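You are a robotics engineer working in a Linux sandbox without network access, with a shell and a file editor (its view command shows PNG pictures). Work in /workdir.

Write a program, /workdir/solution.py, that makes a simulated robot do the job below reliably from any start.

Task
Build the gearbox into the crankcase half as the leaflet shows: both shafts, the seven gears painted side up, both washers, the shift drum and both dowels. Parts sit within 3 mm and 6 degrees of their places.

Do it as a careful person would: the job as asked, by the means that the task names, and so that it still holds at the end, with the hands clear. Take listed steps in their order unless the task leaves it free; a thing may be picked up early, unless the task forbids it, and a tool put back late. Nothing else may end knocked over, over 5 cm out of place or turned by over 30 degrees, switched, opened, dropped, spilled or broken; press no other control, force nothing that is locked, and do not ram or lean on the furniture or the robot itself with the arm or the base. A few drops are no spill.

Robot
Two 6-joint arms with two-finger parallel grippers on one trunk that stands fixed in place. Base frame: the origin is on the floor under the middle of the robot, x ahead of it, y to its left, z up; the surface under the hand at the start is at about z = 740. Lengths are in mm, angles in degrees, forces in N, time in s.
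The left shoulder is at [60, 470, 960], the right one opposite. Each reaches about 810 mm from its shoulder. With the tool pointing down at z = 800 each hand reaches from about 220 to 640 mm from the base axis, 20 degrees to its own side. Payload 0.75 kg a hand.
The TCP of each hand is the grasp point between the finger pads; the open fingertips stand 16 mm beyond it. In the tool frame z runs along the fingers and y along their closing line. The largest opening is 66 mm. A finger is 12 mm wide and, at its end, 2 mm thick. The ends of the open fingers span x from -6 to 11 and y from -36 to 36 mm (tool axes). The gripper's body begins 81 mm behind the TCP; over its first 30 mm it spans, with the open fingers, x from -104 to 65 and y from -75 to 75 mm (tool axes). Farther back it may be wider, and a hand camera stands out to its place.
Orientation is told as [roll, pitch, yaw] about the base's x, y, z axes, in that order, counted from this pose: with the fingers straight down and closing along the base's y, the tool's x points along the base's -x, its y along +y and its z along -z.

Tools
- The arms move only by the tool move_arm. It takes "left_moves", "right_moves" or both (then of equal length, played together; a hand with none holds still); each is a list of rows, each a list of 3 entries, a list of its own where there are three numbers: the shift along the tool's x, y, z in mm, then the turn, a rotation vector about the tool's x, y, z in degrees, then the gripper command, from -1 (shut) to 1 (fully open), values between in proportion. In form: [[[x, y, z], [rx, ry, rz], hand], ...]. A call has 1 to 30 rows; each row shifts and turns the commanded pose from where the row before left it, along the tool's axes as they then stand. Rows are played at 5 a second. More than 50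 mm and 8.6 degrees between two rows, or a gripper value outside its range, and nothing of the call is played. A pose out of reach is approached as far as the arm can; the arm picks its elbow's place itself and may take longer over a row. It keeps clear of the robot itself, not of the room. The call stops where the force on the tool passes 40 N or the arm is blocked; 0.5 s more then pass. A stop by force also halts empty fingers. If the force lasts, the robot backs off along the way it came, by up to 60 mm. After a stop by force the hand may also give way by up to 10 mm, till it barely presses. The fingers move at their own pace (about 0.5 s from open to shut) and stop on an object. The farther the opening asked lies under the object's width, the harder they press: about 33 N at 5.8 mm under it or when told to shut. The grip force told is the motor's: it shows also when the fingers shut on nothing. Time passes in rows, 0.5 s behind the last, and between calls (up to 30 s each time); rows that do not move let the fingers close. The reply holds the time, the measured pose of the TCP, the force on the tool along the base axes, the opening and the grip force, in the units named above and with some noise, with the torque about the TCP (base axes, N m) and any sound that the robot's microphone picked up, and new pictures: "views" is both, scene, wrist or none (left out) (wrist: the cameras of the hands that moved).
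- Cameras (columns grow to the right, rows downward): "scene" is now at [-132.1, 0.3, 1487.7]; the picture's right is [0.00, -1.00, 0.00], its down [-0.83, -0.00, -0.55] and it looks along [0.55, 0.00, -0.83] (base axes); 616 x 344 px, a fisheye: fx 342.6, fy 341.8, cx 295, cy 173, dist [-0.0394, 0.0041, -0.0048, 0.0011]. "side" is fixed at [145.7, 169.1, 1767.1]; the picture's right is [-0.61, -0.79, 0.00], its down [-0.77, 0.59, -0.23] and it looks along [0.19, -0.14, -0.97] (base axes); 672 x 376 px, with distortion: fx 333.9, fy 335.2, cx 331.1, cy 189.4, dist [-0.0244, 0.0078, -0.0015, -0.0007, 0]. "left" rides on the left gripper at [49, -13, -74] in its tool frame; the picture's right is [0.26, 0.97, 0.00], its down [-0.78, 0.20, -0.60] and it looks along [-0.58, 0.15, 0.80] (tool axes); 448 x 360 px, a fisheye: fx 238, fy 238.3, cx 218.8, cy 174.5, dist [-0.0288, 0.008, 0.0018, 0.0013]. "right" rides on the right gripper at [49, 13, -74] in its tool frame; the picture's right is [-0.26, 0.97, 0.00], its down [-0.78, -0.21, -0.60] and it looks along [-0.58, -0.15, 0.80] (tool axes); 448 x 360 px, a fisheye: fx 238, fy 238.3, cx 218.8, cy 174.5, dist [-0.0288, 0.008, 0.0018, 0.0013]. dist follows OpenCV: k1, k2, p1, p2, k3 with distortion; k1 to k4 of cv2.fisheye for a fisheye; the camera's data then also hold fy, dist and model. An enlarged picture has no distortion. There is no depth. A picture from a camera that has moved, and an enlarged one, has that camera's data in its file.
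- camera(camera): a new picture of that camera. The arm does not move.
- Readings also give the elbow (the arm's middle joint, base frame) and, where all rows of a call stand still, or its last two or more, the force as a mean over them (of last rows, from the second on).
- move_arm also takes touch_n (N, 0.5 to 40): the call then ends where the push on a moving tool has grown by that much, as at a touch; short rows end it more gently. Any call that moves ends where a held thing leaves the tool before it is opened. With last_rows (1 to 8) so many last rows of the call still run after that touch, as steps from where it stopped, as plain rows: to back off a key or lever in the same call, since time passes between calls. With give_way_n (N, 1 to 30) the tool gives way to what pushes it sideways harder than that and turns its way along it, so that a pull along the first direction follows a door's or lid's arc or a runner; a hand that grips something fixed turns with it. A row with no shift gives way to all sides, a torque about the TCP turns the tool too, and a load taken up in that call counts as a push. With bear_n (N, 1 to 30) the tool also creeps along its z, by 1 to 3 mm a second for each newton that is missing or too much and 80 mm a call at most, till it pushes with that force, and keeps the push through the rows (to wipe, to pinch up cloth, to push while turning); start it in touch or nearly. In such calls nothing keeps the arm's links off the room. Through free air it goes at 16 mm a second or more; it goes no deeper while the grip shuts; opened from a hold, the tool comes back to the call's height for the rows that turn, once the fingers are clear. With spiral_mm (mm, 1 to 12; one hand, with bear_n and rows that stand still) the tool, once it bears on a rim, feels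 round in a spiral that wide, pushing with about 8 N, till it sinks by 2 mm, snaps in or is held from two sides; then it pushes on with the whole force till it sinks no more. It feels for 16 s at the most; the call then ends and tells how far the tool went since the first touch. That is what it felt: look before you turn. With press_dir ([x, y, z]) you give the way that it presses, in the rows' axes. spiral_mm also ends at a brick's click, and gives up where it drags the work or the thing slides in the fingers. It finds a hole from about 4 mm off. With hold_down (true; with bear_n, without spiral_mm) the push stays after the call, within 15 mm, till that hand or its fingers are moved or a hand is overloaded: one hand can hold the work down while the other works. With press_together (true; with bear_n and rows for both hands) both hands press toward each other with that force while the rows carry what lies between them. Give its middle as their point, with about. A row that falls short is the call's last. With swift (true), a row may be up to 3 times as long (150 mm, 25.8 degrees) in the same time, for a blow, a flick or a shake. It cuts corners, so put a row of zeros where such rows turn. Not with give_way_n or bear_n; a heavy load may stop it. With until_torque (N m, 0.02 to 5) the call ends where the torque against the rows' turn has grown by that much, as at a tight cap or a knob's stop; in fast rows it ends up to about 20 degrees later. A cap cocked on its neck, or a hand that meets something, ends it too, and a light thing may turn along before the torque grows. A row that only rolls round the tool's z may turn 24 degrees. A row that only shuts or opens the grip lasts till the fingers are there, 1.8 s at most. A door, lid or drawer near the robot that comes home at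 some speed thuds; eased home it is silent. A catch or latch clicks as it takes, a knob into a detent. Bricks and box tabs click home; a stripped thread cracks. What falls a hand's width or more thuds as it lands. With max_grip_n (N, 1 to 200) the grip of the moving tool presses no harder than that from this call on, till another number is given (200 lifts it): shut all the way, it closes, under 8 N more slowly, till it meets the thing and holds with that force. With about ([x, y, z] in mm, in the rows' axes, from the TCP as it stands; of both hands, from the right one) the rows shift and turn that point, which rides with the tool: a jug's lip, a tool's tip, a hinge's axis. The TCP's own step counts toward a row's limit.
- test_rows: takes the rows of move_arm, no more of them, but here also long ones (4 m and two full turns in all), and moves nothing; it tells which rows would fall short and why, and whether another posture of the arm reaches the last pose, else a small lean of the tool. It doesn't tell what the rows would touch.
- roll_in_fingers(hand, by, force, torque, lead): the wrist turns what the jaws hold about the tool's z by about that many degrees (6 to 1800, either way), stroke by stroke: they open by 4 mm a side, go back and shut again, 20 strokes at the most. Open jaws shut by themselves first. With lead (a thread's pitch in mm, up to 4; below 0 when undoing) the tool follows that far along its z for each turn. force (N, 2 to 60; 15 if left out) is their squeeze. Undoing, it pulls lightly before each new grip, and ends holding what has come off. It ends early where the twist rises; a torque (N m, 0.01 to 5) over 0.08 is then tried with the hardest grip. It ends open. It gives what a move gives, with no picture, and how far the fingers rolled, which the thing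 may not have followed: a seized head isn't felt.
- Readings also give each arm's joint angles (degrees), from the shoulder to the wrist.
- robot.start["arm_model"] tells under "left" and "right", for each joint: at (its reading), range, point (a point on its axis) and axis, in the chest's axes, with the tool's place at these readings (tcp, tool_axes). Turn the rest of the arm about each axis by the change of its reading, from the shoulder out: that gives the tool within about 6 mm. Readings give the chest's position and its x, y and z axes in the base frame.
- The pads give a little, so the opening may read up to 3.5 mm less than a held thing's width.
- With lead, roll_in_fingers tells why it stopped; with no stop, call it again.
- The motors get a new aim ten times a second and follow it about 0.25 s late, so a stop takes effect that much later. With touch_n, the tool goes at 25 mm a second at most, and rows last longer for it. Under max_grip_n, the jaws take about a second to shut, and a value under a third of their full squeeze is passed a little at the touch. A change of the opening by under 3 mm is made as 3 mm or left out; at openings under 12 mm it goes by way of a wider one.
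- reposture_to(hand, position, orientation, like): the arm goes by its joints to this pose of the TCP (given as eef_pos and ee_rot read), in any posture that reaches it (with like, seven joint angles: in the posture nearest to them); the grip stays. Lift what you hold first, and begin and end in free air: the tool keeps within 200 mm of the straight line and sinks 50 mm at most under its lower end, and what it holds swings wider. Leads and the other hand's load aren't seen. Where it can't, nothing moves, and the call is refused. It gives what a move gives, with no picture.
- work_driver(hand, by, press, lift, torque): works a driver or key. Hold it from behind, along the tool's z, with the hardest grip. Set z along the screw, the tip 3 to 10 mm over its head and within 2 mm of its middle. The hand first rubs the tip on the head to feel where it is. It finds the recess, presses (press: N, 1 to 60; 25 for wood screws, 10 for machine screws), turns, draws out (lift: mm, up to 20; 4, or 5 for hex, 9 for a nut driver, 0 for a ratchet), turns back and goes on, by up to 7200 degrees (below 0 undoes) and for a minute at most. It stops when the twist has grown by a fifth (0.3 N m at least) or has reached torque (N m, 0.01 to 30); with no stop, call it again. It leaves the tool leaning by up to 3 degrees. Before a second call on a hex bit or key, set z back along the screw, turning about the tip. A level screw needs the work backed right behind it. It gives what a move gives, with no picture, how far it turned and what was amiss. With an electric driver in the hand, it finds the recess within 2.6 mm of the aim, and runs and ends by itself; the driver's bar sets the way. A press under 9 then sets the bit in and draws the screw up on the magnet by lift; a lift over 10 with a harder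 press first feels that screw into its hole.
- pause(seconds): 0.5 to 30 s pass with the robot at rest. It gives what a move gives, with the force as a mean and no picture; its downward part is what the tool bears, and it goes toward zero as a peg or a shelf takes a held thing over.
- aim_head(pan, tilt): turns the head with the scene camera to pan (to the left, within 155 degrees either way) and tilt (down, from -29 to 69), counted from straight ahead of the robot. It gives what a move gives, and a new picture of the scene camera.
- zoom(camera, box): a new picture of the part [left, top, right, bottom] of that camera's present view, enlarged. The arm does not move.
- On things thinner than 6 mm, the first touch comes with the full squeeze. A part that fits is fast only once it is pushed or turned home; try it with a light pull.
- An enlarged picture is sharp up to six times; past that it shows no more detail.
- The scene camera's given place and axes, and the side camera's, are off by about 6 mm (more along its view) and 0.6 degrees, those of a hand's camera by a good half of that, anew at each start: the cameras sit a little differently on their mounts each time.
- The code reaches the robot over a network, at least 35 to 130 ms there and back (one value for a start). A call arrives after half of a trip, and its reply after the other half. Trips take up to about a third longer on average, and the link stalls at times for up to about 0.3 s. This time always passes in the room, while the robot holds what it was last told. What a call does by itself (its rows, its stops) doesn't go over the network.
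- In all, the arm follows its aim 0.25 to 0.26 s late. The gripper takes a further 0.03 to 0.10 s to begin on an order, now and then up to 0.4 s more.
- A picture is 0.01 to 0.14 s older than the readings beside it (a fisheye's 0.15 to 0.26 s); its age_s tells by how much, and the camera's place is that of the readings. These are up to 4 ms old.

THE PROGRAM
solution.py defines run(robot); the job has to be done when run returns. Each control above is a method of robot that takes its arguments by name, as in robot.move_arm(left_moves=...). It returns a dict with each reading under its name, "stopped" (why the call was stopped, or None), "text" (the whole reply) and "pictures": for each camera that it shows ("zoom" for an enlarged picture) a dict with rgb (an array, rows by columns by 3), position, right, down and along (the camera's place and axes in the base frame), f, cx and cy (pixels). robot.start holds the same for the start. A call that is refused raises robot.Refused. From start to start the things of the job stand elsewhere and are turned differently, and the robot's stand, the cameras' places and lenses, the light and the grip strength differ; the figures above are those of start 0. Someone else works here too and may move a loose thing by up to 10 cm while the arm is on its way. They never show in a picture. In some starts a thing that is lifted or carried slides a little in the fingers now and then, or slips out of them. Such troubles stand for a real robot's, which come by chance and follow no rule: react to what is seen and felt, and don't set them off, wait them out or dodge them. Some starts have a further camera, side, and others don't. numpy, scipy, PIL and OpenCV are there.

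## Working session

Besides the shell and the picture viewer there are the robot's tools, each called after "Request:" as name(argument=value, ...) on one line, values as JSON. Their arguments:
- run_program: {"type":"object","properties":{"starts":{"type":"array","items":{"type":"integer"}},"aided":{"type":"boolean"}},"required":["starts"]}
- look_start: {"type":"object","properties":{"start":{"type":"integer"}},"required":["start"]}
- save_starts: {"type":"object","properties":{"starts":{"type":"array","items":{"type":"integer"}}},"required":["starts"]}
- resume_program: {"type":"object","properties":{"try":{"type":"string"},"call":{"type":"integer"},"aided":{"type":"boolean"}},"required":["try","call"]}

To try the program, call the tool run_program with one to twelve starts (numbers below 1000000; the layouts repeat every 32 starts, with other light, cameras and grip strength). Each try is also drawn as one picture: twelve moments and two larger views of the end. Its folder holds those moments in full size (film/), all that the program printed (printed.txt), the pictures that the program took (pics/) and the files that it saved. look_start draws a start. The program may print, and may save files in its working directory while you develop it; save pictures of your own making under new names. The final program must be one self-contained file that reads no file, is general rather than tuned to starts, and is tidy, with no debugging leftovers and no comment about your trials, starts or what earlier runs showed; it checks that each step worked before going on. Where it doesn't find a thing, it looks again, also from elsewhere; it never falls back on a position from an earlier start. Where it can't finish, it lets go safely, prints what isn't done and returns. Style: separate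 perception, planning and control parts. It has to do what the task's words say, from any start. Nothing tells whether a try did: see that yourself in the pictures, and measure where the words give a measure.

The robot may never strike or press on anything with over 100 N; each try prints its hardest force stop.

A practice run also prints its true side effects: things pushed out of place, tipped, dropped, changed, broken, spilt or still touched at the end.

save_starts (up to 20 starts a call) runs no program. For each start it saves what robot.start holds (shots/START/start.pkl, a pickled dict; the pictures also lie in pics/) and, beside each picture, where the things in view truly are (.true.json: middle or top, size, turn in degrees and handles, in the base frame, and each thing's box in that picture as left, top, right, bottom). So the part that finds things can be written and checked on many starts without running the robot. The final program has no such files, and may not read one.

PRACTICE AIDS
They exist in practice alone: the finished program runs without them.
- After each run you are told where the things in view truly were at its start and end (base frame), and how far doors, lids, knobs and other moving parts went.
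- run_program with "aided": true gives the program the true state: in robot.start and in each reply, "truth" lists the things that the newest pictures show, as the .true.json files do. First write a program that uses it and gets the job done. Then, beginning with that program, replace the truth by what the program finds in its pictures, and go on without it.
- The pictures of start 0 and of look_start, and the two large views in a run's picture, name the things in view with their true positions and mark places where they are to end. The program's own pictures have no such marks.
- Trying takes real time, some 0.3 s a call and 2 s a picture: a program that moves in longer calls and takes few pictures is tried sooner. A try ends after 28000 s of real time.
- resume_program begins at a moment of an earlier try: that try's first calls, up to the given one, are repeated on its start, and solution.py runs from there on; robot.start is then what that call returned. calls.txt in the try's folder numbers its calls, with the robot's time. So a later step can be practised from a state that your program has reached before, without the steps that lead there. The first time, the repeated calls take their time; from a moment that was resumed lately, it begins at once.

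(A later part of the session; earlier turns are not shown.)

```bash
cd /workdir; cat src/22_parts.py src/24_bench.py
```

```text
@dataclass(frozen=True)
class Colour:
    """A range of hues (degrees), of saturations (per cent) and of brightness (0 to 255)."""
    hue: tuple = (0, 360)
    saturation: tuple = (0, 100)
    brightness: tuple = (0, 1000)

    def shows(self, hsv):
        hue, saturation, brightness = np.moveaxis(hsv, -1, 0)
        return (((hue - self.hue[0]) % 360 <= self.hue[1] - self.hue[0])
                & (saturation * 100 >= self.saturation[0]) & (saturation * 100 <= self.saturation[1])
                & (brightness >= self.brightness[0]) & (brightness <= self.brightness[1]))


WHITE = Colour(saturation=(0, 18), brightness=(160, 1000))
STEEL = (Colour(saturation=(0, 10)), Colour((-20, 70), (0, 33)))
DARK_STEEL = (Colour(saturation=(0, 12), brightness=(0, 135)), Colour((-20, 70), (0, 33), (0, 135)))
STEEL_WEIGHT = 7.0e-5  # N a cubic mm


@dataclass(frozen=True)
class Grip:
    """A place to pinch a part: the height on it, its width there, and how bad the place is.

    For a thin rim, the fingertips are first set down on what lies at the height `ledge`.
    gaps are the openings to try on the way there, on each side."""
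    height: float
    width: float
    cost: float = 0.0
    ledge: float = None
    gaps: tuple = (7, 3.5)


class Shape:
    """A turned part. In its own frame z runs along the axis, up from the end that goes in first.

    profile: (z, outer radius) pairs. rings: (z, radius, contrast outwards, side) of the circles
    that show on it, where side is 1 or -1 if only the half towards or away from the eye is sharp.
    flanks: (z from, z to, radius, contrast) of the stretches whose outline shows.
    marks: (z, radius) of circles on it that have one of its colours.
    details: (pixels a mm, rings), the finer rings that show in their stead from that scale on.
    texture: edges, such as those of teeth, that tell what it is but not just where it is.
    band: (z, radius, colour) of a painted ring that tells one end from the other.
    aspects: (elevation, shape) pairs; the part looks like that shape to an eye under that elevation."""

    def __init__(self, profile, bore, rings, flanks, grips, marks, colours, details=(np.inf, ()), texture=None,
                 band=None, aspects=()):
        self.texture, self.band, self.aspects = texture, band, aspects
        self.heights, self.radii = np.array(profile, float).T
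        self.detail_scale, self.details = details
        self.bore, self.rings, self.flanks, self.grips, self.colours = bore, rings, flanks, grips, colours
        self.marks = np.vstack([circle(12) * radius + UP * z for z, radius in marks])
        self.length, self.radius = self.heights[-1], self.radii.max()
        self.middle = UP * self.length / 2
        self.slender = bool(self.length > 2 * self.radius)
        self.skin = self.surface(1.0)
        self.hull = self.surface(4.0)
        radii = np.interp(np.arange(0.25, self.length, 0.5), self.heights, self.radii)
        self.weight = np.pi * (radii**2 - bore**2).sum() * 0.5 * STEEL_WEIGHT

    def surface(self, spacing):
        outline = [(0, 0), *zip(self.heights, self.radii), (self.length, 0)]
        points = []
        for a, b in zip(outline, outline[1:]):
            for z, radius in np.linspace(a, b, int(math.dist(a, b) / spacing) + 2):
                points.append(circle(int(2 * np.pi * radius / spacing) + 1) * radius + UP * z)
        return np.vstack(points)

    def contains(self, points, margin):
        z, radius = points[..., 2], np.hypot(points[..., 0], points[..., 1])
        return ((z > -margin) & (z < self.length + margin) & (radius > self.bore - margin)
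                & (radius < np.interp(z, self.heights, self.radii) + margin))

    def hides(self, points, eye, margin):
        """Which points this part keeps from the eye; all in the part's own frame."""
        rays, size = unit(eye - points), math.hypot(self.radius, self.length / 2) + 2
        nearest = ((self.middle - points) * rays).sum(1)
        close = norm(points + rays * nearest[:, None] - self.middle, axis=1) < size
        steps = nearest[close, None] + np.arange(-size, size, 0.8)
        inside = self.contains(points[close, None] + rays[close, None] * steps[..., None], margin)
        close[close] = (inside & (steps > 0.5)).any(1)
        return close

    def aspect(self, eye):
        """The part as it looks from this place in its own frame."""
        elevation = 90 - angle_between(eye - self.middle, UP)
        return next((shape for limit, shape in self.aspects if elevation < limit), self)

    def edges(self, eye, scale=0.0):
        """The edges that show from this place in the part's own frame."""
        if self.aspect(eye) is not self:
            return self.aspect(eye).edges(eye, scale)
        towards, distance = unit(eye * [1, 1, 0] + [1e-9, 0, 0]), max(math.hypot(*eye[:2]), 1e-6)
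        pieces = []
        for z, radius, contrast, side in self.rings if scale < self.detail_scale else self.details:
            ring = Edges.ring((0, 0, z), radius, contrast, int(24 + 1.5 * radius))
            facing = unit((eye - ring.points) * [1, 1, 0])
            pieces.append(ring[side * (ring.across * facing).sum(1) > -0.1])
        for low, high, radius, contrast in self.flanks:
            if distance > 1.5 * radius:
                for sign in (1, -1):
                    out = about_z(sign * math.acos(radius / distance) / RAD) @ towards
                    pieces.append(Edges.line(out * radius + UP * low, out * radius + UP * high, out,
                                             contrast, int((high - low) / 2) + 2))
        return self.showing(Edges.join(pieces), eye)

    def showing(self, edges, eye):
        end_on = np.abs((edges.tangents * unit(eye - edges.points)).sum(1)) > 0.93
        return edges[~end_on & ~self.hides(edges.points, eye, -0.35)]

    def features(self, eye, scale=0.0):
        """The edges and the texture that show from this place."""
        edges, texture = self.edges(eye, scale), self.aspect(eye).texture
        if texture:
            facing = np.abs((texture.across * unit(eye - texture.points)).sum(1)) < 0.75
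            edges = Edges.join([edges, self.showing(texture[facing], eye)])
        return edges

    def marks_seen(self, eye):
        return self.marks[~self.hides(self.marks, eye, -0.35)]

    def band_seen(self, eye):
        points = circle(24) * self.band[1] + UP * self.band[0]
        return points[~self.hides(points, eye, -0.35)]

    def end_for_end(self, pose):
        return pose @ Pose(UP * self.length, about_y(180))

    def halo(self, eye):
        """Points a little outside the outline that the part has from this place."""
        edges = self.edges(eye)
        points = edges.points + edges.across * 2.5
        if self.texture and not self.slender:
            points = circle(24) * (self.radius + 2.5) + self.middle
        return points[~self.hides(points + unit(points - eye) * 200, eye, 1.0)]


def gear(diameter, paint, colour):
    """paint is the hub's red, green and blue; the white gear's hub has no painted ring round it."""
    tips, paint = diameter / 2, np.array(paint, float)
    profile = [(0, tips), (11.9, tips), (12, 11.6), (14.5, 11.6), (15, 11.1)]
    hub = [(14.5, 11.6, ANY_CONTRAST, -1), (12, 11.6, ANY_CONTRAST, 1)]
    if colour is WHITE:
        rings = [(15, 8.78, BRIGHTER, 1), (15, 11.6, -BRIGHTER, 0), (12, 8.78, BRIGHTER, -1)]
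        details = [*hub, (15, 11.1, ANY_CONTRAST, 1), (15, 9.3, ANY_CONTRAST, -1), (14.5, 8.78, BRIGHTER, 1)]
    else:
        tinge = unit(paint - paint.mean())
        rings = [(14.7, 8.9, (unit(paint), tinge), 1), (12, 14.6, -tinge, 0), (12, 8.78, (unit(paint), tinge), -1)]
        details = rings + hub + [(12, tips - 3.4, ANY_CONTRAST, 0)] * (tips > 20.7)
    grips = [Grip(8, diameter), Grip(12, diameter, 2.0)] + [Grip(13, 23.2, 3.0, 12, (3,))] * (tips > 16)
    out = circle(int(diameter))
    teeth = Edges.join([Edges(out * radius + UP * z, tangents, np.cross(UP, out), ANY_CONTRAST)
                        for z, radius, tangents in [(0, tips - 1.5, out), (11.9, tips - 1.5, out), (6, tips, out * 0 + UP)]])
    back = Shape(profile, 8.78, [(0, 8.78, ANY_CONTRAST, 0), (14.5, 8.78, ANY_CONTRAST, -1)], [], grips,
                 [(0, 9.8), (0, tips - 3.7), (6, tips)], STEEL, texture=teeth)
    faces = [(0, tips - 1, ANY_CONTRAST, 0), (11.9, tips - 1, ANY_CONTRAST, 0), (14.7, 11.4, ANY_CONTRAST, 0)]
    edge_on = Shape(profile, 8.78, faces, [(1, 11, tips - 0.4, ANY_CONTRAST), (12, 15, 11.6, ANY_CONTRAST)], grips,
                    [(3, tips), (9, tips)], STEEL, texture=teeth, band=(13.5, 11.6, colour))
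    return Shape(profile, 8.78, rings, [], grips, [(15, 10.2)], (colour,), (5.0, details), teeth,
                 aspects=[(-13, back), (13, edge_on)])


def dowel():
    """From the side it shows as a bar with lengthwise shading."""
    profile, flanks = [(0, 4.5), (0.5, 4.95), (19.5, 4.95), (20, 4.5)], [(1, 19, 4.95, ANY_CONTRAST)]
    grips = [Grip(17, 9.9), Grip(20.5, 9.9, 2.0)]
    shading = Edges.join([Edges.line(out * 4.95, out * 4.95 + UP * 20, np.cross(UP, out), ANY_CONTRAST, 5)
                          for out in circle(16)])
    side = Shape(profile, 3.95, [(0.2, 4.8, ANY_CONTRAST, 0), (19.8, 4.8, ANY_CONTRAST, 0)], flanks, grips,
                 [(16, 4.95), (10, 4.95), (4, 4.95)], STEEL, texture=shading)
    rings = [(20, 3.95, BRIGHTER, 0), (20, 4.95, BLUER_OR_DARKER, 0), (0.5, 4.95, ANY_CONTRAST, 1)]
    details = [(20, 3.95, ANY_CONTRAST, 0), (20, 4.45, ANY_CONTRAST, 0), (19.45, 4.95, ANY_CONTRAST, 1),
               (0.55, 4.95, ANY_CONTRAST, 1)]
    return Shape(profile, 3.95, rings, flanks, grips, [(20, 4.2)], STEEL, (5.0, details), aspects=[(27, side)])


def shaft(profile, rings, flanks, grips, marks, band):
    """From the side, the whole length of it has to be of steel, and its painted band has to show."""
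    heights = np.arange(4, profile[-1][0], 9)
    whole = list(zip(heights, np.interp(heights, *np.transpose(profile))))
    side = Shape(profile, 0, [(z, radius, ANY_CONTRAST, 1) for z, radius, *_ in rings], flanks, grips, whole, STEEL,
                 band=band)
    return Shape(profile, 0, rings, flanks, grips, marks, STEEL, aspects=[(25, side)])


def drum():
    """From the side its two unequal spigots count double, for they tell one end from the other."""
    profile = [(0, 5), (1, 6), (13.9, 6), (14, 16.5), (15, 17.5), (73, 17.5), (74, 16.5), (74.1, 9), (90, 9), (91, 8)]
    rings = [(91, 8.3, ANY_CONTRAST, 0), (73.5, 17.2, ANY_CONTRAST, 0), (14.5, 17.3, ANY_CONTRAST, 1)]
    details = [(91, 7.95, ANY_CONTRAST, 0), (90, 8.95, ANY_CONTRAST, 0), (74, 16.45, ANY_CONTRAST, 0),
               (73, 17.45, ANY_CONTRAST, 0), (74.1, 9, ANY_CONTRAST, 1), (15, 17.45, BLUER_OR_BRIGHTER, 1)]
    flanks = [(16, 72, 17.45, BLUER_OR_BRIGHTER), (76, 89, 8.95, ANY_CONTRAST), (1, 13, 6, BLUER_OR_BRIGHTER)]
    grips = [Grip(57, 35), Grip(44, 35, 0.2), Grip(82, 18, 4.0)]
    marks = [(20, 17.5), (36, 17.5), (52, 17.5), (68, 17.5), (74.1, 13), (84, 9), (91, 5)]
    ends = [(z, radius, ANY_CONTRAST, 1) for z, radius in [(0.5, 5.6), (14.5, 17.2), (73.5, 17.2), (90.5, 8.6)]]
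    side = Shape(profile, 0, ends, flanks + flanks[1:], grips, marks + [(6, 6), (79, 9)], DARK_STEEL)
    return Shape(profile, 0, rings, flanks, grips, marks, DARK_STEEL, (2.8, details), aspects=[(25, side)])


BRASS = np.array([(0.57, 0.42, -0.71), (0.25, 0.22, 0.12)])
BLUER_OR_BRIGHTER = unit(np.array([(-0.6, 0.1, 0.9), (1, 1, 1)]))
BLUER_OR_DARKER = unit(np.array([(-0.9, -0.2, 0.6), (-1, -0.9, -0.7)]))
GEARS = {"red": gear(56, (190, 40, 30), Colour((-15, 13), (38, 100))),
         "yellow": gear(49, (215, 185, 30), Colour((41, 70), (48, 100))),
         "green": gear(42, (35, 135, 50), Colour((95, 160), (28, 100))),
         "blue": gear(36, (45, 100, 205), Colour((205, 235), (44, 100), (110, 1000))),
         "white": gear(27, (200, 200, 200), WHITE),
         "orange": gear(34, (215, 115, 30), Colour((14, 40), (50, 100), (120, 1000))),
         "purple": gear(41, (120, 55, 160), Colour((255, 315), (25, 100)))}
MAIN_SHAFT = shaft(
    [(0, 6), (1.5, 7.5), (15.9, 7.5), (16, 12), (30, 12), (30.1, 10.3), (33, 10.3), (33.1, 8.5),
     (87, 8.5), (89, 7.5), (116.5, 7.5), (118, 6)],
    [(118, 5.95, ANY_CONTRAST, 1), (116.4, 7.55, ANY_CONTRAST, 0), (112, 7.6, BRIGHTER, 1),
     (100, 7.65, -BRIGHTER, 1), (1.5, 7.5, ANY_CONTRAST, 1)],
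    [(36, 85, 8.45, ANY_CONTRAST), (91, 116, 7.6, ANY_CONTRAST), (2, 15, 7.5, ANY_CONTRAST)],
    [Grip(47, 17), Grip(62, 17, 0.2), Grip(78, 17, 0.4)],
    [(118, 3), (106, 7.5), (94, 7.5)], (106, 7.6, Colour(saturation=(0, 20), brightness=(130, 1000))))
COUNTERSHAFT = shaft(
    [(0, 6), (1.5, 7.5), (15.9, 7.5), (16, 12.5), (18, 12.5), (18.1, 8.5), (87, 8.5), (89, 7.5),
     (100.5, 7.5), (102, 6)],
    [(102, 5.95, ANY_CONTRAST, 1), (100.4, 7.55, ANY_CONTRAST, -1), (99.5, 7.6, -BRIGHTER, 1),
     (92, 7.65, BRIGHTER, 1), (18, 12.3, ANY_CONTRAST, 0), (1.5, 7.5, ANY_CONTRAST, 1)],
    [(21, 85, 8.45, ANY_CONTRAST), (91, 99, 7.6, ANY_CONTRAST), (2, 15, 7.5, ANY_CONTRAST)],
    [Grip(45, 17), Grip(60, 17, 0.2), Grip(76, 17, 0.4)],
    [(102, 3), (96, 7.5), (18, 10.5)], (96, 7.6, Colour(brightness=(0, 62))))
WASHER = Shape(
    [(0, 13.65), (2, 13.65)], 9.15,
    [(0.2, 13.65, -BRASS, 1), (1.9, 13.65, -BRASS, -1), (1.9, 9.15, BRASS, 1), (0.2, 9.15, BRASS, -1)],
    [], [Grip(1, 27.3, ledge=0)], [(2, 11.4)], (Colour((36, 70), (8, 70)), Colour(saturation=(0, 25), brightness=(160, 1000))))
DOWEL = dowel()
DRUM = drum()


@dataclass
class Seat:
    """Where a part rests. On its way down it meets the seat with its origin at the height `mouth`.

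    Gears and washers go over the part `carrier`."""
    pose: Pose
    mouth: float
    carrier: object = None

    @property
    def depth(self):
        return self.mouth - self.pose.p[2]

    def holds(self, pose):
        return norm(pose.p - self.pose.p) < 3 and angle_between(pose.axis, self.pose.axis) < 5


class Part:
    """A part of the gearbox, where it belongs and where it was last seen."""

    def __init__(self, name, shape, place, height, mouth, carrier=None):
        self.name, self.shape = name, shape
        self.seat = Seat(Pose((*place, height)), mouth, carrier)
        self.pose = self.last_seen = None
        self.fitted = False

    @property
    def middle(self):
        return self.pose.apply(self.shape.middle)

    def hides(self, points, eye):
        if self.pose is None:
            return np.zeros(len(points), bool)
        return self.shape.hides(self.pose.local(points), self.pose.local(eye), 1.0)

    def is_over(self, shape, pose):
        """Whether it is in the way of a part that goes straight up from this pose, or down into it."""
        hull = self.pose.local(pose.apply(shape.hull))
        return any(self.shape.contains(hull + self.pose.R[2] * rise, -1.5).any() for rise in range(6, 40, 6))


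def gearbox():
    """All parts in the order of the leaflet."""
    foot = BEARING_Z - 15.6
    main = Part("main shaft", MAIN_SHAFT, MAIN_BEARING, foot, BEARING_Z)
    counter = Part("countershaft", COUNTERSHAFT, COUNTER_BEARING, foot, BEARING_Z)

    def threaded(name, shape, shaft, height):
        return Part(name, shape, shaft.seat.pose.p[:2], foot + height, foot + shaft.shape.length, shaft)

    stacks = [(counter, 18.1, ("red", "yellow", "green", "blue")), (main, 33.2, ("white", "orange", "purple"))]
    return [main, counter,
            *(threaded(f"{colour} gear", GEARS[colour], shaft, lowest + 15.25 * k)
              for shaft, lowest, colours in stacks for k, colour in enumerate(colours)),
            threaded("countershaft's washer", WASHER, counter, 79),
            threaded("main shaft's washer", WASHER, main, 79),
            Part("shift drum", DRUM, DRUM_BEARING, BEARING_Z - 14, BEARING_Z),
            Part("left dowel", DOWEL, DOWEL_BOSSES[0], RIM_Z - 8, RIM_Z),
            Part("right dowel", DOWEL, DOWEL_BOSSES[1], RIM_Z - 8, RIM_Z)]


OPEN = 66.0
FINGERTIP = 16.3
PINCH = np.array([2.5, 0.0, 11.0])


class Block:
    """A convex piece of the gripper between two rectangles, each (z, x from, x to, y from, y to)."""

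    def __init__(self, near, far, spacing):
        near, far = np.array(near, float), np.array(far, float)
        corners = [(x, y, r[0]) for r in (near, far) for x in r[1:3] for y in r[3:5]]
        self.planes = np.unique(ConvexHull(corners).equations.round(6), axis=0)
        points, layers = [], np.linspace(near, far, int(abs(far[0] - near[0]) / spacing) + 2)
        for k, (z, *sides) in enumerate(layers):
            xs, ys = (np.linspace(a, b, int((b - a) / spacing) + 2) for a, b in (sides[:2], sides[2:]))
            layer = grid(xs, ys, [z])
            rim = np.isin(layer[:, 0], sides[:2]) | np.isin(layer[:, 1], sides[2:])
            points.append(layer[rim | (k == 0)])
        self.points = np.vstack(points)

    def hides(self, points, eye, margin):
        start = points @ self.planes[:, :3].T + self.planes[:, 3] - margin
        end = self.planes[:, :3] @ eye + self.planes[:, 3] - margin
        crossing = start / (start - end + 1e-12)
        enter = np.where(start > 0, np.where(end > 0, 2, crossing), 0).max(1)
        leave = np.where((start <= 0) & (end > 0), crossing, 1).min(1)
        return enter < leave


FINGER = [Block((FINGERTIP, -3.3, 8.3, 0.6, 2.2), (-5, -11, 12.5, 1.8, 11.3), 2.0),
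          Block((-5, -11, 12.5, 1.8, 11.3), (-42, -27, 21, 4, 27), 4.0),
          Block((-44, -29, 28, 4, 30), (-81, -29, 28, 4, 32), 8.0)]
HOUSING = [Block((-81, -32, 32, -75, 75), (-115, -32, 32, -75, 75), 9.0),
           Block((-72, 35, 65, -28, 28), (-111, 30, 65, -28, 28), 9.0),
           Block((-85, -104, -55, -25, 25), (-140, -104, -30, -25, 25), 9.0),
           Block((-115, -40, 40, -40, 40), (-230, -40, 40, -40, 40), 14.0)]
FINGER_POINTS = np.vstack([block.points for block in FINGER])
HOUSING_POINTS = np.vstack([block.points for block in HOUSING])


@lru_cache(200)
def gripper_points(width, closing_to=OPEN):
    """Points all over the gripper at this opening, and on its fingertips as they close (tool frame)."""
    finger = np.vstack([FINGER_POINTS + [0, width / 2, 0],
                        *(FINGER[0].points[::2] + [0, y, 0] for y in np.arange(closing_to / 2, width / 2, 2.5))])
    return np.vstack([finger, finger * [1, -1, 1], HOUSING_POINTS])


@dataclass
class Fingers:
    """The fingers, as something that stands in the camera's way."""
    tool: Pose
    width: float

    def hides(self, points, eye):
        hidden = np.zeros(len(points), bool)
        for sign in (1, -1):
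            local, seen_from = (self.tool.local(p) * [1, sign, 1] - [0, self.width / 2, 0] for p in (points, eye))
            for block in FINGER:
                hidden |= block.hides(local, seen_from, 0.0)
        return hidden


FURNITURE = [  # x from, x to, y from, y to, top
    (-85, 86, -128, 143, BOARD_Z),  # the board under the crankcase
    (-43, 113, -257, -161, RACK_Z),  # the shafts' rack
    (-91, -59, -257, -161, 750.4),  # the dowels' rack
    (-158, -110, -186.6, -181, 747), (-158, -110, -236.6, -231, 747)]  # the washers' rails
WIRING = [
    (-24, 205, -900, -300, 753), (10, 195, -900, -328, 790),  # the wiring board and what is on it
    (-175, -70, -900, -352, 753), (-70, -35, -900, -368, 753),  # its leads
    (222, 420, -900, -352, 1000)]  # its card
SHAFT_HOLES = [Seat(Pose((85.0, -188.8, 744)), RACK_Z), Seat(Pose((35.0, -238.8, 744)), RACK_Z)]
RACK_HOLES = {MAIN_SHAFT: SHAFT_HOLES, COUNTERSHAFT: SHAFT_HOLES, DRUM: [Seat(Pose((-15.1, -188.8, 746)), RACK_Z)]}
MAT = (-213, 240, -400, 298)  # the part of it that is searched
CASE_FLOOR_Z = 780.0
LEAFLET_WIDTH, LEAFLET_DEPTH = 420.0, 195.0
LEAFLET_SLOPE = np.array([134.0, 0.0, 265.0])  # from the sheet's foot to its top
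PLATFORM = (-400, 182, -720, 720, 835)  # the robot's own, in the base frame


class Relief:
    """The height of everything over the bench, on a grid."""
    STEP = 1.25
    CORNER = np.array([-480.0, -900.0])
    CELLS = (760, 1280)
    MARGINS = (0, 1.5, 3, 6, 10, 18)

    def __init__(self, heights=None):
        self.heights = np.full(self.CELLS, MAT_Z, np.float32) if heights is None else heights
        self.grown = {0: self.heights}

    @classmethod
    def of_surroundings(cls, base, leaflet):
        """What has to be left alone. base is the robot's base frame, and leaflet the middle of the sheet's foot."""
        relief = cls()
        for *sides, top in WIRING:
            relief.fill(rectangle(*sides), top)
        relief.fill(base.apply(rectangle(*PLATFORM[:4])), PLATFORM[4])
        for x in np.arange(-2, LEAFLET_DEPTH, 3) if leaflet else []:
            top = MAT_Z + LEAFLET_SLOPE[2] * min(1, (x + 7) / LEAFLET_SLOPE[0])
            relief.fill(leaflet.apply(rectangle(x, x + 4, -LEAFLET_WIDTH / 2 - 3, LEAFLET_WIDTH / 2 + 3)), top)
        return relief

    def with_crankcase(self):
        relief = Relief(self.heights.copy())
        for *sides, top in FURNITURE:
            relief.fill(rectangle(*sides), top)
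        rim = np.column_stack([RIM, np.zeros(len(RIM))])
        outward = np.cross(UP, unit(np.roll(rim, -1, 0) - np.roll(rim, 1, 0)))
        relief.fill(rim + outward * RIM_WIDTH, RIM_Z)
        relief.fill(rim, CASE_FLOOR_Z)
        for centres, radius, top in [(LUGS, 6.3, RIM_Z), (DOWEL_BOSSES, 10, RIM_Z), ([BIG_BEARING], 32, 785)]:
            for centre in centres:
                relief.fill(circle(24) * radius + (*centre, 0), top)
        return relief

    def fill(self, corners, top):
        cells = (corners[:, :2] - self.CORNER) / self.STEP
        cv2.fillPoly(self.heights, [np.round(cells[:, ::-1] * 16).astype(np.int32)], float(top), shift=4)
        self.grown = {0: self.heights}

    def cells(self, points):
        index = np.round((points[..., :2] - self.CORNER) / self.STEP).astype(int)
        return tuple(np.clip(index[..., k], 0, self.CELLS[k] - 1) for k in (0, 1))

    def with_points(self, points):
        heights = self.heights.copy()
        np.maximum.at(heights, self.cells(points), points[:, 2])
        return Relief(heights)

    def with_parts(self, parts):
        skins = [part.pose.apply(part.shape.skin) for part in parts if part.pose is not None]
        return self.with_points(np.vstack([np.zeros((0, 3)), *skins]))

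    def widened(self, margin):
        """The greatest height within the margin of each cell; the least if the margin is below 0."""
        if margin not in self.grown:
            disc = cv2.getStructuringElement(cv2.MORPH_ELLIPSE, (2 * round(abs(margin) / self.STEP) + 1,) * 2)
            self.grown[margin] = (cv2.dilate if margin > 0 else cv2.erode)(self.heights, disc)
        return self.grown[margin]

    def height(self, points, margin=0):
        return self.widened(margin)[self.cells(points)]

    def clearance(self, points, wariness):
        """The widest margin that all these points keep; -1 if one of them touches.

        wariness is the share of the margin that each point has to keep downwards as well."""
        kept, cells = -1, self.cells(points)
        for margin in self.MARGINS:
            if (points[:, 2] - wariness * margin < self.widened(margin)[cells] - 0.3).any():
                break
            kept = margin
        return kept

    def hides(self, points, eye):
        march = points[:, None] + unit(eye - points)[:, None] * np.arange(4.0, 100.0, 3.0)[:, None]
        return (march[..., 2] < self.height(march) - 2).any(1)


def rectangle(x_from, x_to, y_from, y_to):
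    return np.array([(x_from, y_from, 0), (x_to, y_from, 0), (x_to, y_to, 0), (x_from, y_to, 0)], float)


RESTING_GROUND = Relief().with_crankcase()
```

```bash
cd /workdir; cat src/34_finder.py; cat dev/rec.py | head -60; cat dev/t.sh dev/ent.py
```

```text
@dataclass(eq=False)
class Sighting:
    """A pose in which a view seems to show a part. The merit runs from 0 to 1."""
    pose: Pose
    merit: float


def leanings(tilts, step=30):
    """Turns of a part whose axis leans by each of these angles, in directions all round."""
    return [about_z(way) @ about_y(tilt) for tilt in tilts for way in range(0, 360 if tilt % 180 else 1, step)]


UPRIGHT = leanings([0])


def resting_turns(shape, tumbled):
    """Groups of the turns in which a part is looked for. One that may have tumbled can lie any way."""
    if shape is DOWEL:
        return [UPRIGHT] + [leanings([90], 15)[:12]] * tumbled
    if shape.slender:
        usual = [UPRIGHT, leanings([90], 15), leanings([18], 40)]
        if not tumbled:
            return usual if shape is DRUM else []
        return usual + [leanings([40, 60, 75], 20), leanings([105, 120], 20)]
    slight = [UPRIGHT, leanings([17, 30], 40)]
    if not tumbled:
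        return slight if shape is WASHER else [UPRIGHT]
    turned_over = [leanings([180]), leanings([90, 110, 130], 24), leanings([150, 165], 40)]
    return slight + [leanings([50, 70], 24)] + turned_over * (shape is not WASHER)


def lowered(relief, shape, R, places):
    """Where a part with this turn comes to rest when its middle is lowered over these places.

    Also tells whether it would stay so: one that leans must be propped up beyond its middle."""
    hull = (shape.hull - shape.middle) @ R.T
    hull = hull[np.argsort(hull[:, 2])]
    underside = hull[np.unique(np.round(hull[:, :2] / 5) @ [1, 1000], return_index=True)[1]]
    points = places[:, None] * [1, 1, 0] + underside
    heights = (relief.height(points, -2) - underside[:, 2]).max(1)
    steady = np.ones(len(places), bool)
    if 0.3 < abs(R[2, 2]) < 0.99:
        beyond = underside[:, :2] @ underside[0, :2] < 0
        steady = (relief.height(points[:, beyond], 3) - underside[beyond, 2]).max(1) > heights - 2.5
    return places * [1, 1, 0] + UP * heights[:, None] - R @ shape.middle, steady


def settled(relief, shape, pose):
    """A part that is on its side takes the tilt at which its middle is lowest. Others stay as they are."""
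    if not lies(shape, pose):
        return pose
    level, middle = unit(np.cross(UP, pose.axis)), pose.apply(shape.middle)
    turns = [turn(level * tilt) @ pose.R for tilt in np.arange(-10, 10.1, 0.5)]
    poses = [Pose(lowered(relief, shape, R, middle[None])[0][0], R) for R in turns]
    return min(poses, key=lambda pose: pose.apply(shape.middle)[2])


def wariness(pose):
    """How much it speaks against a part that its colour goes on round it; the crankcase is of steel too."""
    return 0.3 if pose.p[2] > BOARD_Z + 15 else 0.7


def sweep(view, relief, shape, R, places, spacing):
    """The part's origins, with this turn, over places near one another, and how well the view shows each."""
    origins, steady = lowered(relief, shape, R, places)
    origins = origins[steady]
    if len(origins) == 0:
        return origins, np.zeros(0)
    middle = Pose(np.median(origins, 0), R)
    eye = middle.local(view.pose.p)
    side = shape.aspect(eye)

    def share(points):
        return sample(view.tint(side.colours), view.project(origins[:, None] + points @ R.T)).sum(1) / max(len(points), 1)

    scores = share(side.marks_seen(eye))
    origins, scores = origins[scores > 0.4], scores[scores > 0.4]
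    edges = shape.features(eye) if len(origins) else []
    if len(edges) < 3:
        return origins[:0], scores[:0]
    edges = edges[::max(1, len(edges) // 45)]
    normal = view.normals(edges.placed(middle))[1]
    blur = int(np.clip(round(view.scale(middle.p) * spacing * 0.5), 1, 5))
    agreement = view.agreement(view.project(origins[:, None] + edges.points @ R.T), normal, edges.contrast, blur)
    return origins, (scores - wariness(middle) * share(shape.halo(eye))) * all_round(agreement, normal)


def all_round(values, normal):
    """The mean of these values of edge points, made less if the edges that face some way fall behind."""
    weights = np.maximum(normal @ circle(6)[:, :2].T, 0) ** 4
    weights = weights[:, weights.sum(0) > 1]
    return 0.65 * values.mean(-1) + 0.35 * (values @ (weights / weights.sum(0))).min(-1, initial=1)


def candidates(view, relief, shape, turns, places, spacing):
    """The few poses in which the view most likely shows the part, resting over one of these places."""
    side = shape.aspect(turns[0][2] * 1000)
    height = (side.marks @ turns[0][2]).mean() - (shape.hull @ turns[0][2]).min()
    spots = places * [1, 1, 0] + UP * (relief.height(places, -2) + height)[:, None]
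    spots = spots[view.framed(spots)]
    if len(spots) == 0:
        return []
    window = int(2.4 * norm(side.marks[:, :2], axis=1).max() * view.scale(spots.mean(0))) + 1
    filled = sample(cv2.blur(view.tint(side.colours), (window, window)), view.project(spots))
    spots = spots[filled > (0.15 if shape.bore else 0.45)]
    spots = spots[view.sees(spots + UP * shape.length / 5)]
    cell_of = np.floor(spots[:, :2] / 50) @ [1, 1000]
    scores, poses = [], []
    for cell in np.unique(cell_of):
        for R in turns:
            origins, score = sweep(view, relief, shape, R, spots[cell_of == cell], spacing)
            for k in distinct_best(score, origins, 6, 2):
                scores.append(score[k])
                poses.append(Pose(origins[k], R))
    ends = np.array([[*pose.p, *pose.along(max(shape.length, 20))] for pose in poses])
    chosen = distinct_best(scores, ends, 7, 3) + distinct_best(scores, ends, max(20, shape.length * 0.8), 3)
    return [poses[k] for k in dict.fromkeys(chosen)]


def sharpened(view, relief, shape, pose):
    """The best pose near this one, for a part that lies or leans."""
    places = pose.apply(shape.middle) + grid(range(-5, 6), range(-5, 6), [0])
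    level, best = unit(np.cross(UP, pose.axis)), (0, pose)
    flat = shape.slender and abs(pose.axis[2]) < 0.2
    for yaw, tilt in grid([-6, -3, 0, 3, 6], [0]) if flat else grid(np.array([-8, 0, 8]) / norm(pose.axis[:2]) ** 0.5, [-5, 0, 5]):
        R = about_z(yaw) @ turn(level * tilt) @ pose.R
        origins, scores = sweep(view, relief, shape, R, places, 1)
        if scores.max(initial=0) > best[0]:
            best = (scores.max(), Pose(origins[scores.argmax()], R))
    return best[1]


def fit_resting(view, relief, shape, pose):
    """Fits the part to the view, keeping it on what it rests on."""
    lean = 0.3 if abs(pose.axis[2]) > 0.999 else 1.5 if shape.length > 50 else 6
    if lean > 1 and shape is not WASHER:
        pose = settled(relief, shape, sharpened(view, relief, shape, settled(relief, shape, pose)))
    lift, lean = (0.2, 0.3) if lies(shape, pose) else (1, lean)
    for reaches in ((5, 4, 3), (2, 1.5, 1.5)):
        prior = part_prior(pose, pose.apply(shape.middle), np.eye(3), (5, 5, lift), (lean, lean, 6))
        fit = fit_part([view], shape, pose, prior, reaches)
        middle = fit.pose.apply(shape.middle)
        sink = lowered(relief, shape, fit.pose.R, middle[None])[0][0, 2] - fit.pose.p[2]
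        pose = fit.pose.shifted((middle - view.pose.p) * np.clip(sink, -4, 4) / (middle - view.pose.p)[2])
    fit.pose = pose
    return fit


def likeness(view, shape, pose):
    """From 0 to 1, how much of the part's edges and colour the view shows in this pose."""
    def share(points, colours, unseen=0.0):
        points = pose.apply(points)
        tints = sample(view.tint(colours), view.project(points[view.sees(points)]))
        return (tints.sum() + unseen) / (len(tints) + 0.1)

    eye = pose.local(view.pose.p)
    side, whole = shape.aspect(eye), shape.features(eye, view.scale(pose.p)).placed(pose)
    edges = whole[view.sees(whole.points)]
    if len(edges) < 3:
        return 0.0
    pixels, normal = view.normals(edges)
    coarseness = max(1, view.scale(pose.p) / 2.5)
    near = pixels + normal * (np.array([-0.7, 0, 0.7]) * coarseness)[:, None, None]
    agreement = view.agreement(near, normal, edges.contrast, min(2, round(coarseness))).max(0)
    shown = all_round(np.clip((agreement - 0.1) / 0.25, 0, 1), normal) * len(edges)
    colour = share(side.marks_seen(eye), side.colours, 0.04) - wariness(pose) * share(shape.halo(eye), side.colours)
    painted = share(side.band_seen(eye), side.band[2:], 0.05) if side.band else 1.0
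    return (shown / (0.3 * len(edges) + 0.7 * len(whole) + 10) * np.clip(colour / 0.7, 0, 1)
            * min(1, 0.4 + painted))


def merit(view, shape, fit):
    """From 0 to 1, how sure it is that the view shows the part as it was fitted."""
    return math.sqrt(fit.share * likeness(view, shape, fit.pose))


def handicap(shape, pose):
    """What is taken off the merit of a pose in which a part seldom comes to rest, or is easily seen amiss.

    The bearings look like a gear's back or like dowels, and the white gear's back looks like its front."""
    height, upness = pose.apply(shape.hull)[:, 2].min() - MAT_Z, pose.axis[2]
    doubt = 0.03 * (abs(upness) < 0.999) + height / 1000
    if not shape.slender and abs(upness) < 0.55:
        doubt += height / 250
    if not shape.slender and upness < -0.2:
        on_bearing = norm(pose.p[:2] - [MAIN_BEARING, COUNTER_BEARING, DRUM_BEARING], axis=1).min() < 7
        doubt += 0.2 if shape is GEARS["white"] or on_bearing else 0.05
    if shape is DOWEL and norm(pose.apply(shape.middle)[:2] - BIG_BEARING) < 30:
        doubt += 0.2
    return doubt


def sightings(view, relief, shape, turns, places, spacing):
    """Where the view seems to show a part with one of these turns, resting over one of these places."""
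    poses = candidates(view, relief, shape, turns, places, spacing)
    poses += [shape.end_for_end(pose) for pose in poses[:2] if abs(pose.axis[2]) < 0.1 and shape is not DOWEL]
    fits = [fit_resting(view, relief, shape, pose) for pose in poses]
    return [Sighting(fit.pose, merit(view, shape, fit) - handicap(shape, fit.pose)) for fit in fits
            if lowered(relief, shape, fit.pose.R, fit.pose.apply(shape.middle)[None])[1][0]]


def free_holes(relief, shape):
    return [hole for hole in RACK_HOLES.get(shape, []) if relief.height(hole.pose.p, 6) <= RACK_Z + 0.1]


def open_seats(parts, shape):
    """The seats in the crankcase that a part of this shape may have fallen into, and the shafts it may be on."""
    seats = {}
    for part in parts:
        carrier = part.seat.carrier
        if not part.fitted and (carrier.fitted and shape.bore > 8 if carrier else part.shape is shape):
            seats.setdefault(carrier or part, part.seat)
    return list(seats.values())


def ground_for(shape, parts):
    """What a part of this shape can rest on. A washer fits under the body of a drum that stands on the mat."""
    def overhangs(part):
        return part.shape is DRUM and part.pose is not None and part.pose.p[2] < MAT_Z + 3 and part.pose.axis[2] > 0.99

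    return RESTING_GROUND.with_parts([part for part in parts if not (shape is WASHER and overhangs(part))])


def search(views, parts, shape, wanted, tumbled):
    """Sightings of parts of this shape in views that are all from one place, the best first.

    The known parts are left out. wanted(places) tells which places to try. Most parts are
    looked for upright only, unless they may have tumbled."""
    spacing = 1.0 if shape is DOWEL else 3.0 if shape.length > 50 else 2.0
    relief, eye = ground_for(shape, parts), views[0].pose.p
    places = grid(np.arange(*MAT[:2], spacing), np.arange(*MAT[2:], spacing), [0])
    places = places[wanted(places) & (relief.height(places, 2) == RESTING_GROUND.height(places, 2))]
    found = []
    for view in views:
        def shown(seats):
            return [seat for seat in seats if wanted(seat.pose.p) and view.framed(seat.pose.apply(shape.middle))]

        for hole in shown(free_holes(relief, shape)):
            found.append(Sighting(hole.pose, merit(view, shape, measure_resting([view], shape, hole.pose, 3))))
        for seat in shown(open_seats(parts, shape) * tumbled):
            fit = measure_seated([view], shape, seat)
            if shape is not WASHER or fit.pose.p[2] < seat.pose.p[2] + 4:
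                found.append(Sighting(fit.pose, merit(view, shape, fit) + 0.1 * bool(seat.carrier)))
        for turns in resting_turns(shape, tumbled):
            found += sightings(view, relief, shape, turns, places, spacing)
    best = []
    for sighting in sorted(found, key=lambda sighting: -sighting.merit):
        ray = sighting.pose.apply(shape.middle) - eye
        if all(norm(np.cross(ray, unit(other.pose.apply(shape.middle) - eye))) > shape.radius * 1.3 for other in best):
            trace("    sighting", round(sighting.merit, 2), sighting.pose.p, sighting.pose.axis) if sighting.merit > 0.3 else None
            best.append(sighting)
    return best


def least_merit(shape):
    """What a sighting of this shape needs to be believed."""
    return {WASHER: 0.58, DOWEL: 0.48, DRUM: 0.42, MAIN_SHAFT: 0.45, GEARS["white"]: 0.66}.get(shape, 0.55)


def find_leaflet(view):
    """The middle of the leaflet's foot, with x across the foot and away from the robot."""
    left, right = np.array([(0, LEAFLET_WIDTH / 2, 3), (0, -LEAFLET_WIDTH / 2, 3)])
    sides = [Edges.line(end, end + LEAFLET_SLOPE * 0.7, unit(end), -BRIGHTER, 12) for end in (left, right)]
    edges = Edges.join([Edges.line(left, right, -unit(LEAFLET_SLOPE), -BRIGHTER, 30), *sides])
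    places = grid(np.arange(70, 330, 5), np.arange(-200, 200, 5), [MAT_Z])
    best = (-1, None)
    for yaw in range(-24, 25, 2):
        turned = edges.placed(Pose(R=about_z(yaw)))
        normal = view.normals(turned.placed(Pose(places.mean(0))))[1]
        scores = view.agreement(view.project(places[:, None] + turned.points), normal, edges.contrast, 1).mean(1)
        if scores.max() > best[0]:
            best = (scores.max(), Pose(places[scores.argmax()], about_z(yaw)))

    def outline(_, pose):
        placed = edges.placed(pose)
        return placed[view.sees(placed.points)]

    return align([view], outline, best[1], stiffness(10, 10, 0.01, 0.001, 0.001, 3), (2, 1.5))
# ---- development only: records all calls, so that a try can be replayed offline ----
import pickle as _pickle, time as _time, traceback as _tb
np.set_printoptions(linewidth=200, suppress=True, precision=2)
_TRACE = open('trace.txt', 'w')
def _strip(r):
    r = dict(r)
    r['pictures'] = {n: {k: v for k, v in p.items() if k != 'rgb'} for n, p in r.get('pictures', {}).items()}
    return r
class Recorder:
    def __init__(s, robot):
        s._r = robot; s.start = robot.start; s.Refused = robot.Refused
        s.log = [('start', {}, _strip(robot.start))]; s.notes = []; s.truth = {}; s.t0 = _time.time()
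        s._truth(robot.start)
    def _truth(s, r):
        if r.get('truth'): s.truth = r['truth']
    def __getattr__(s, name):
        def call(**k):
            if _time.time() - s.t0 > 3000: raise TimeoutError('dev time cap')
            try: r = getattr(s._r, name)(**k)
            except s.Refused as e:
                s.log.append((name, k, {'refused': str(e)})); trace('REFUSED', name, e); raise
            s.log.append((name, k, _strip(r))); s._truth(r)
            if r.get('stopped'): trace('STOPPED', r['stopped'])
            return r
        return call
    def note(s, *a): s.notes.append((len(s.log) - 1,) + a)
    def save(s): _pickle.dump((s.log, s.notes), open('log.pkl', 'wb'))
REC = None
def trace(*a):
    print(f'{len(REC.log)-1:4d}', *a, file=_TRACE); _TRACE.flush()
def run(robot):
    global REC
    REC = Recorder(robot)
    try: main(REC)
    except Exception: print(_tb.format_exc()[-1500:]); trace(_tb.format_exc())
    finally: REC.save(); print('calls', len(REC.log), 'real', round(_time.time() - REC.t0), 'cpu', round(_time.process_time()))
#!/bin/bash
# t.sh run start [lo hi]
awk -v lo=${3:-0} -v hi=${4:-99999} '$1+0>=lo && $1+0<=hi' /workdir/runs/$1_start$2/trace.txt | grep -v "  move" | grep -v " look " | cut -c1-${W:-190}
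import glob,re,sys,numpy as np
pat=sys.argv[1] if len(sys.argv)>1 else '02[0-9]'
rows={}
for d in sorted(glob.glob(f'/workdir/runs/{pat}_start*')):
    try: L=open(d+'/trace.txt').read().split('\n')
    except: continue
    name='?'; hand=''; cur=None
    for l in L:
        m=re.match(r'\s*(\d+) plan (.*?) (left|right) ',l)
        if m: name=m[2]; hand=m[3]
        v=lambda: np.array([float(x) for x in re.search(r'\[(.*?)\]',l)[1].split()])
        if ' over mouth' in l: cur=dict(run=d[-11:],call=l.split()[0],om=v(),felt='',hand=hand)
        if ' entered ' in l and cur: cur['left']=float(l.split()[2]); cur['en']=v(); rows.setdefault(name.split()[-1],[]).append(cur)
        if ' felt ' in l and cur: cur['felt']=re.search(r'first touch: (\[.*?\])',l)[1] if 'first touch' in l else 'x'
        if ' seated ' in l and cur and 'seat' not in cur: cur['seat']=' '.join(l.split()[-12:])[:60]
        if 'TROUBLE' in l and cur and 'tr' not in cur and int(l.split()[0])<int(cur['call'])+28: cur['tr']=l[14:70]
for k,R in rows.items():
    print(k,len(R),'blocked',sum(r['left']>2.5 for r in R),'over mouth',np.percentile([np.hypot(*r['om'][:2]) for r in R],[50,90]).round(2),'entered',np.percentile([np.hypot(*r['en'][:2]) for r in R],[50,90]).round(2))
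    for r in R:
        if r['left']>2.5: print('   ',r['run'],r['call'],r['hand'],r['om'].round(1),r['left'],r['en'].round(1),r['felt'],r.get('tr',''))
```

```bash
cd /workdir; python3 dev/ent.py 024; awk '$1+0>=84 && $1+0<=122' runs/024_start114/trace.txt | grep -v " look " | cut -c1-200
```

```text
shaft 10 blocked 4 over mouth [0.42 0.86] entered [1.37 4.2 ]
    24_start114 95 right [-1.4 -1.4 -3.7] 9.0 [-3.  -3.3 -0.8]  olding it does not find its way in
    24_start114 116 right [-0.7  0.1 -6.4] 9.0 [-2.6 -3.2 -0.6]  olding it does not find its way in
    024_start87 73 right [-0.5 -0.1 -4.8] 9.0 [-2.1 -1.   0.9]  olding it does not find its way in
    024_start87 86 right [-0.2  0.1 -5.2] 9.0 [-1.5 -0.4  1. ]  olding it does not find its way in
countershaft 7 blocked 1 over mouth [0.48 0.76] entered [1.57 2.21]
    024_start75 114 right [ 0.2  0.  -4.1] 9.0 [-1.5 -0.4 -0.8]  olding it does not find its way in
gear 42 blocked 0 over mouth [0.56 0.76] entered [0.9  2.14]
washer 15 blocked 1 over mouth [0.46 0.98] entered [0.91 1.8 ]
    24_start102 429 right [ 0.  -0.4 -5.7] 9.0 [-0.6 -1.6 -0.4]  olding it does not find its way in
drum 7 blocked 1 over mouth [0.32 0.52] entered [1.54 2.84]
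    24_start114 572 right [-0.3 -0.1 -5.5] 9.0 [-3.3 -2.6 -0.7]  olding it does not find its way in
dowel 11 blocked 1 over mouth [0.29 0.39] entered [0.88 1.46]
    24_start102 617 right [ 0.2 -0.1 -2.7] 9.0 [-1.2 -1.6 -1.3]  olding it does not find its way in
  84     move 1 [  87.26 -188.44  820.6 ] miss [-2.33 -1.11 -1.69] F [12.8  6.5 -5.4] lead [ 0.08 -3.23 -0.06 -0.15 -0.25  0.07] w 16.2
  85     move 8 [  1.22  -0.46 870.81] miss [-1.39  0.3  -1.39] F [-2.8 -4.   0.4] lead [ 0.1  -0.59 -0.48 -0.07 -0.04  0.06] w 16.2
  87 held main shaft 93 134 shift [ 0.72  0.32 -0.57] turn [ 0.02  1.14 -0.  ] w 16.2
  87 replanned 0.2 [-0.12 -0.6  -0.94  0.85 -0.82 -0.  ]
  88     move 1 [  1.47   1.59 855.99] miss [-1.39 -1.96 -3.64] F [2.1 3.2 2.6] lead [-0.1  -0.87  0.62 -0.17 -0.72  0.15] w 16.2
  89     move 1 [  0.75   0.71 851.19] miss [-0.46 -0.89 -1.2 ] F [7.1 8.  0.5] lead [-0.12 -1.87  0.31 -0.14 -0.4   0.12] w 16.2
  90     move 1 [ -0.46  -0.88 844.46] miss [1.43 1.42 3.74] F [-10.9 -11.6  -0.8] lead [-0.13 -0.97 -0.06 -0.09 -0.53 -0.01] w 16.2
  91     move 1 [ -0.09  -0.25 842.48] miss [1.23 1.01 2.09] F [ 4.6  6.1 -1.4] lead [-0.05 -1.89 -0.14 -0.08 -0.4   0.11] w 16.2
  92     move 1 [  0.11  -0.15 842.48] miss [ 0.61  0.51 -0.  ] F [ 5.1  6.3 -1. ] lead [-0.13 -1.96  0.2   0.02 -0.84  0.01] w 16.2
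  93     move 1 [  0.3    0.05 842.49] miss [ 0.45  0.34 -0.06] F [ 3.2  2.9 -1.2] lead [-0.1  -1.89  0.15  0.03 -0.85  0.04] w 16.2
  94     move 1 [  0.3    0.05 842.49] miss [ 0.44  0.34 -0.08] F [-4.2 -5.5 -2.6] lead [-0.1  -1.9   0.18  0.03 -0.99  0.03] w 16.2
  95     move 1 [  1.77   1.47 842.73] miss [-1.03 -1.08 -0.32] F [ 6.3  5.9 -0.5] lead [-0.1  -1.84  0.02  0.08 -0.28  0.02] w 16.2
  95 over mouth [-1.37 -1.38 -3.69]
  96     move 1 [  1.56   1.47 839.82] miss [-0.19 -0.44 -0.08] F [-7.5 -8.7 -0.3] lead [-0.03 -0.75 -0.25 -0.12 -0.17  0.06] w 16.2
  97     move 1 [  1.66   1.57 839.82] miss [-0.51 -0.54 -3.  ] F [-10.4 -12.6   1.2] lead [-0.05 -0.55 -0.08  0.01 -0.44 -0.02] w 16.2
  98     move 1 [  1.96   1.88 839.82] miss [-0.7  -0.74 -3.  ] F [4.  4.  4.1] lead [-0.05 -0.37 -0.12  0.02 -0.32 -0.02] w 16.2
  99     move 1 [  2.54   2.28 839.84] miss [-0.99 -0.85 -3.01] F [1.7 2.9 9.2] lead [-0.04  0.02 -0.33  0.03  0.   -0.01] w 16.2
  99 entered 9 [-3.01 -3.28 -0.81] [1.7 2.9 9.2]
  99 TROUBLE holding it does not find its way in
 100     move 2 [  2.31   1.44 847.41] miss [0.23 0.84 7.43] F [-0.3 -1.5 -7.7] lead [-0.05 -3.78 -0.27  0.22 -0.24 -0.14] w 16.2
 101     move 3 [ -0.9   -0.94 863.2 ] miss [0.62 0.17 5.84] F [6.9 7.1 0.1] lead [-0.07 -1.82  0.26 -0.03 -0.55  0.02] w 16.2
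 103 held main shaft 96 140 shift [ 1.2  -0.16 -0.09] turn [ 0.01  1.02 -0.  ] w 16.2
 103 replanned 0.3 [ 0.01  0.22  0.23  0.73 -0.72 -0.  ]
 104     move 1 [  1.11   0.18 858.21] miss [-0.9  -0.21 -5.97] F [1.9 4.  1.7] lead [-0.23 -1.01  0.26  0.21 -0.69 -0.11] w 16.2
 105     move 1 [  0.17   1.7  853.91] miss [-0.28 -1.75 -2.84] F [2.  2.4 1.2] lead [ 0.1  -1.12  0.47 -0.1  -0.58  0.11] w 16.2
 106     move 1 [ -2.03  -0.4  849.38] miss [2.21 0.09 3.09] F [ 8.9 10.2 -1.3] lead [-0.34 -2.27 -0.22  0.01  0.04 -0.29] w 16.2
 107     move 1 [ -0.44  -0.29 849.8 ] miss [ 0.47 -0.1   0.14] F [ 0.8  1.7 -3. ] lead [-0.29 -2.22 -0.55 -0.24 -0.34 -0.24] w 16.2
 108     move 1 [  0.96   0.11 850.01] miss [-0.12  0.27 -3.22] F [-10.6 -11.   -1.1] lead [-0.26 -0.81 -0.6  -0.02 -0.49 -0.31] w 16.2
 109     move 1 [  1.54   0.42 848.82] miss [-0.78 -0.12 -1.82] F [3.6 3.6 2. ] lead [-0.   -0.81 -0.09 -0.08 -0.05  0.06] w 16.2
 110     move 1 [  0.94  -0.17 845.41] miss [-0.36  0.3   0.42] F [1.9 1.5 1.9] lead [ 0.05 -1.04  0.52 -0.13 -0.54  0.12] w 16.2
 111     move 1 [  0.14  -0.77 843.79] miss [ 0.61  1.06 -0.53] F [1.6 1.4 1.7] lead [ 0.03 -0.67 -0.21 -0.14 -0.36  0.2 ] w 16.2
 112     move 1 [  2.32   1.53 845.92] miss [-1.4  -1.06 -2.16] F [2.1 2.4 1.1] lead [-0.04 -1.15 -0.2  -0.05  0.01 -0.03] w 16.2
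 113     move 1 [  0.43  -1.06 842.  ] miss [0.34 1.4  0.99] F [ 9.5  8.8 -0.7] lead [ 0.04 -2.12 -0.32 -0.04 -0.16  0.07] w 16.2
 114     move 1 [  0.55  -0.97 843.59] miss [-0.02  1.14 -1.61] F [-10.7 -13.6  -2.7] lead [ 0.11 -1.04 -0.45 -0.12 -0.45  0.14] w 16.2
 115     move 1 [  2.04   0.33 845.91] miss [-1.16  0.26 -2.33] F [-10.3 -12.7  -0.7] lead [ 0.17 -0.84 -0.61 -0.2  -0.33  0.16] w 16.2
 116     move 1 [  1.73   0.74 845.62] miss [-1.08 -0.41 -2.26] F [ 7.5  7.7 -1.1] lead [ 0.14 -2.11  0.44 -0.02 -0.86  0.07] w 16.2
 116 over mouth [-0.73  0.12 -6.36]
 117     move 1 [  0.62   0.35 842.81] miss [ 0.73 -0.03 -0.19] F [ 0.  -0.7  0.8] lead [-0.02 -0.68 -0.57 -0.17 -0.09 -0.02] w 16.2
 118     move 1 [  0.5    0.46 841.12] miss [-0.28 -0.55 -1.3 ] F [3.8 2.9 1.8] lead [-0.02 -0.7  -0.31 -0.03 -0.11 -0.08] w 16.2
 119     move 1 [  0.98   0.57 839.93] miss [-0.88 -0.55 -1.81] F [2.8 1.4 2.4] lead [ 0.02 -0.54 -0.41 -0.03  0.11 -0.04] w 16.2
 120     move 1 [  1.18   0.77 839.73] miss [-0.6  -0.64 -2.79] F [-0.3 -1.7  4.5] lead [-0.   -0.57  0.09 -0.05 -0.57 -0.06] w 16.2
 121     move 1 [  1.18   0.87 839.74] miss [-0.4  -0.55 -3.  ] F [-5.7 -6.2  6. ] lead [-0.01 -0.14 -0.16 -0.04 -0.36 -0.07] w 16.2
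 122     move 1 [  1.85   2.09 839.86] miss [-1.08 -1.66 -3.12] F [-3.3 -3.8  7.3] lead [-0.04  0.07 -0.04 -0.   -0.1  -0.11] w 16.2
 122 entered 9 [-2.61 -3.25 -0.61] [-3.3 -3.8  7.3]
 122 TROUBLE holding it does not find its way in
```

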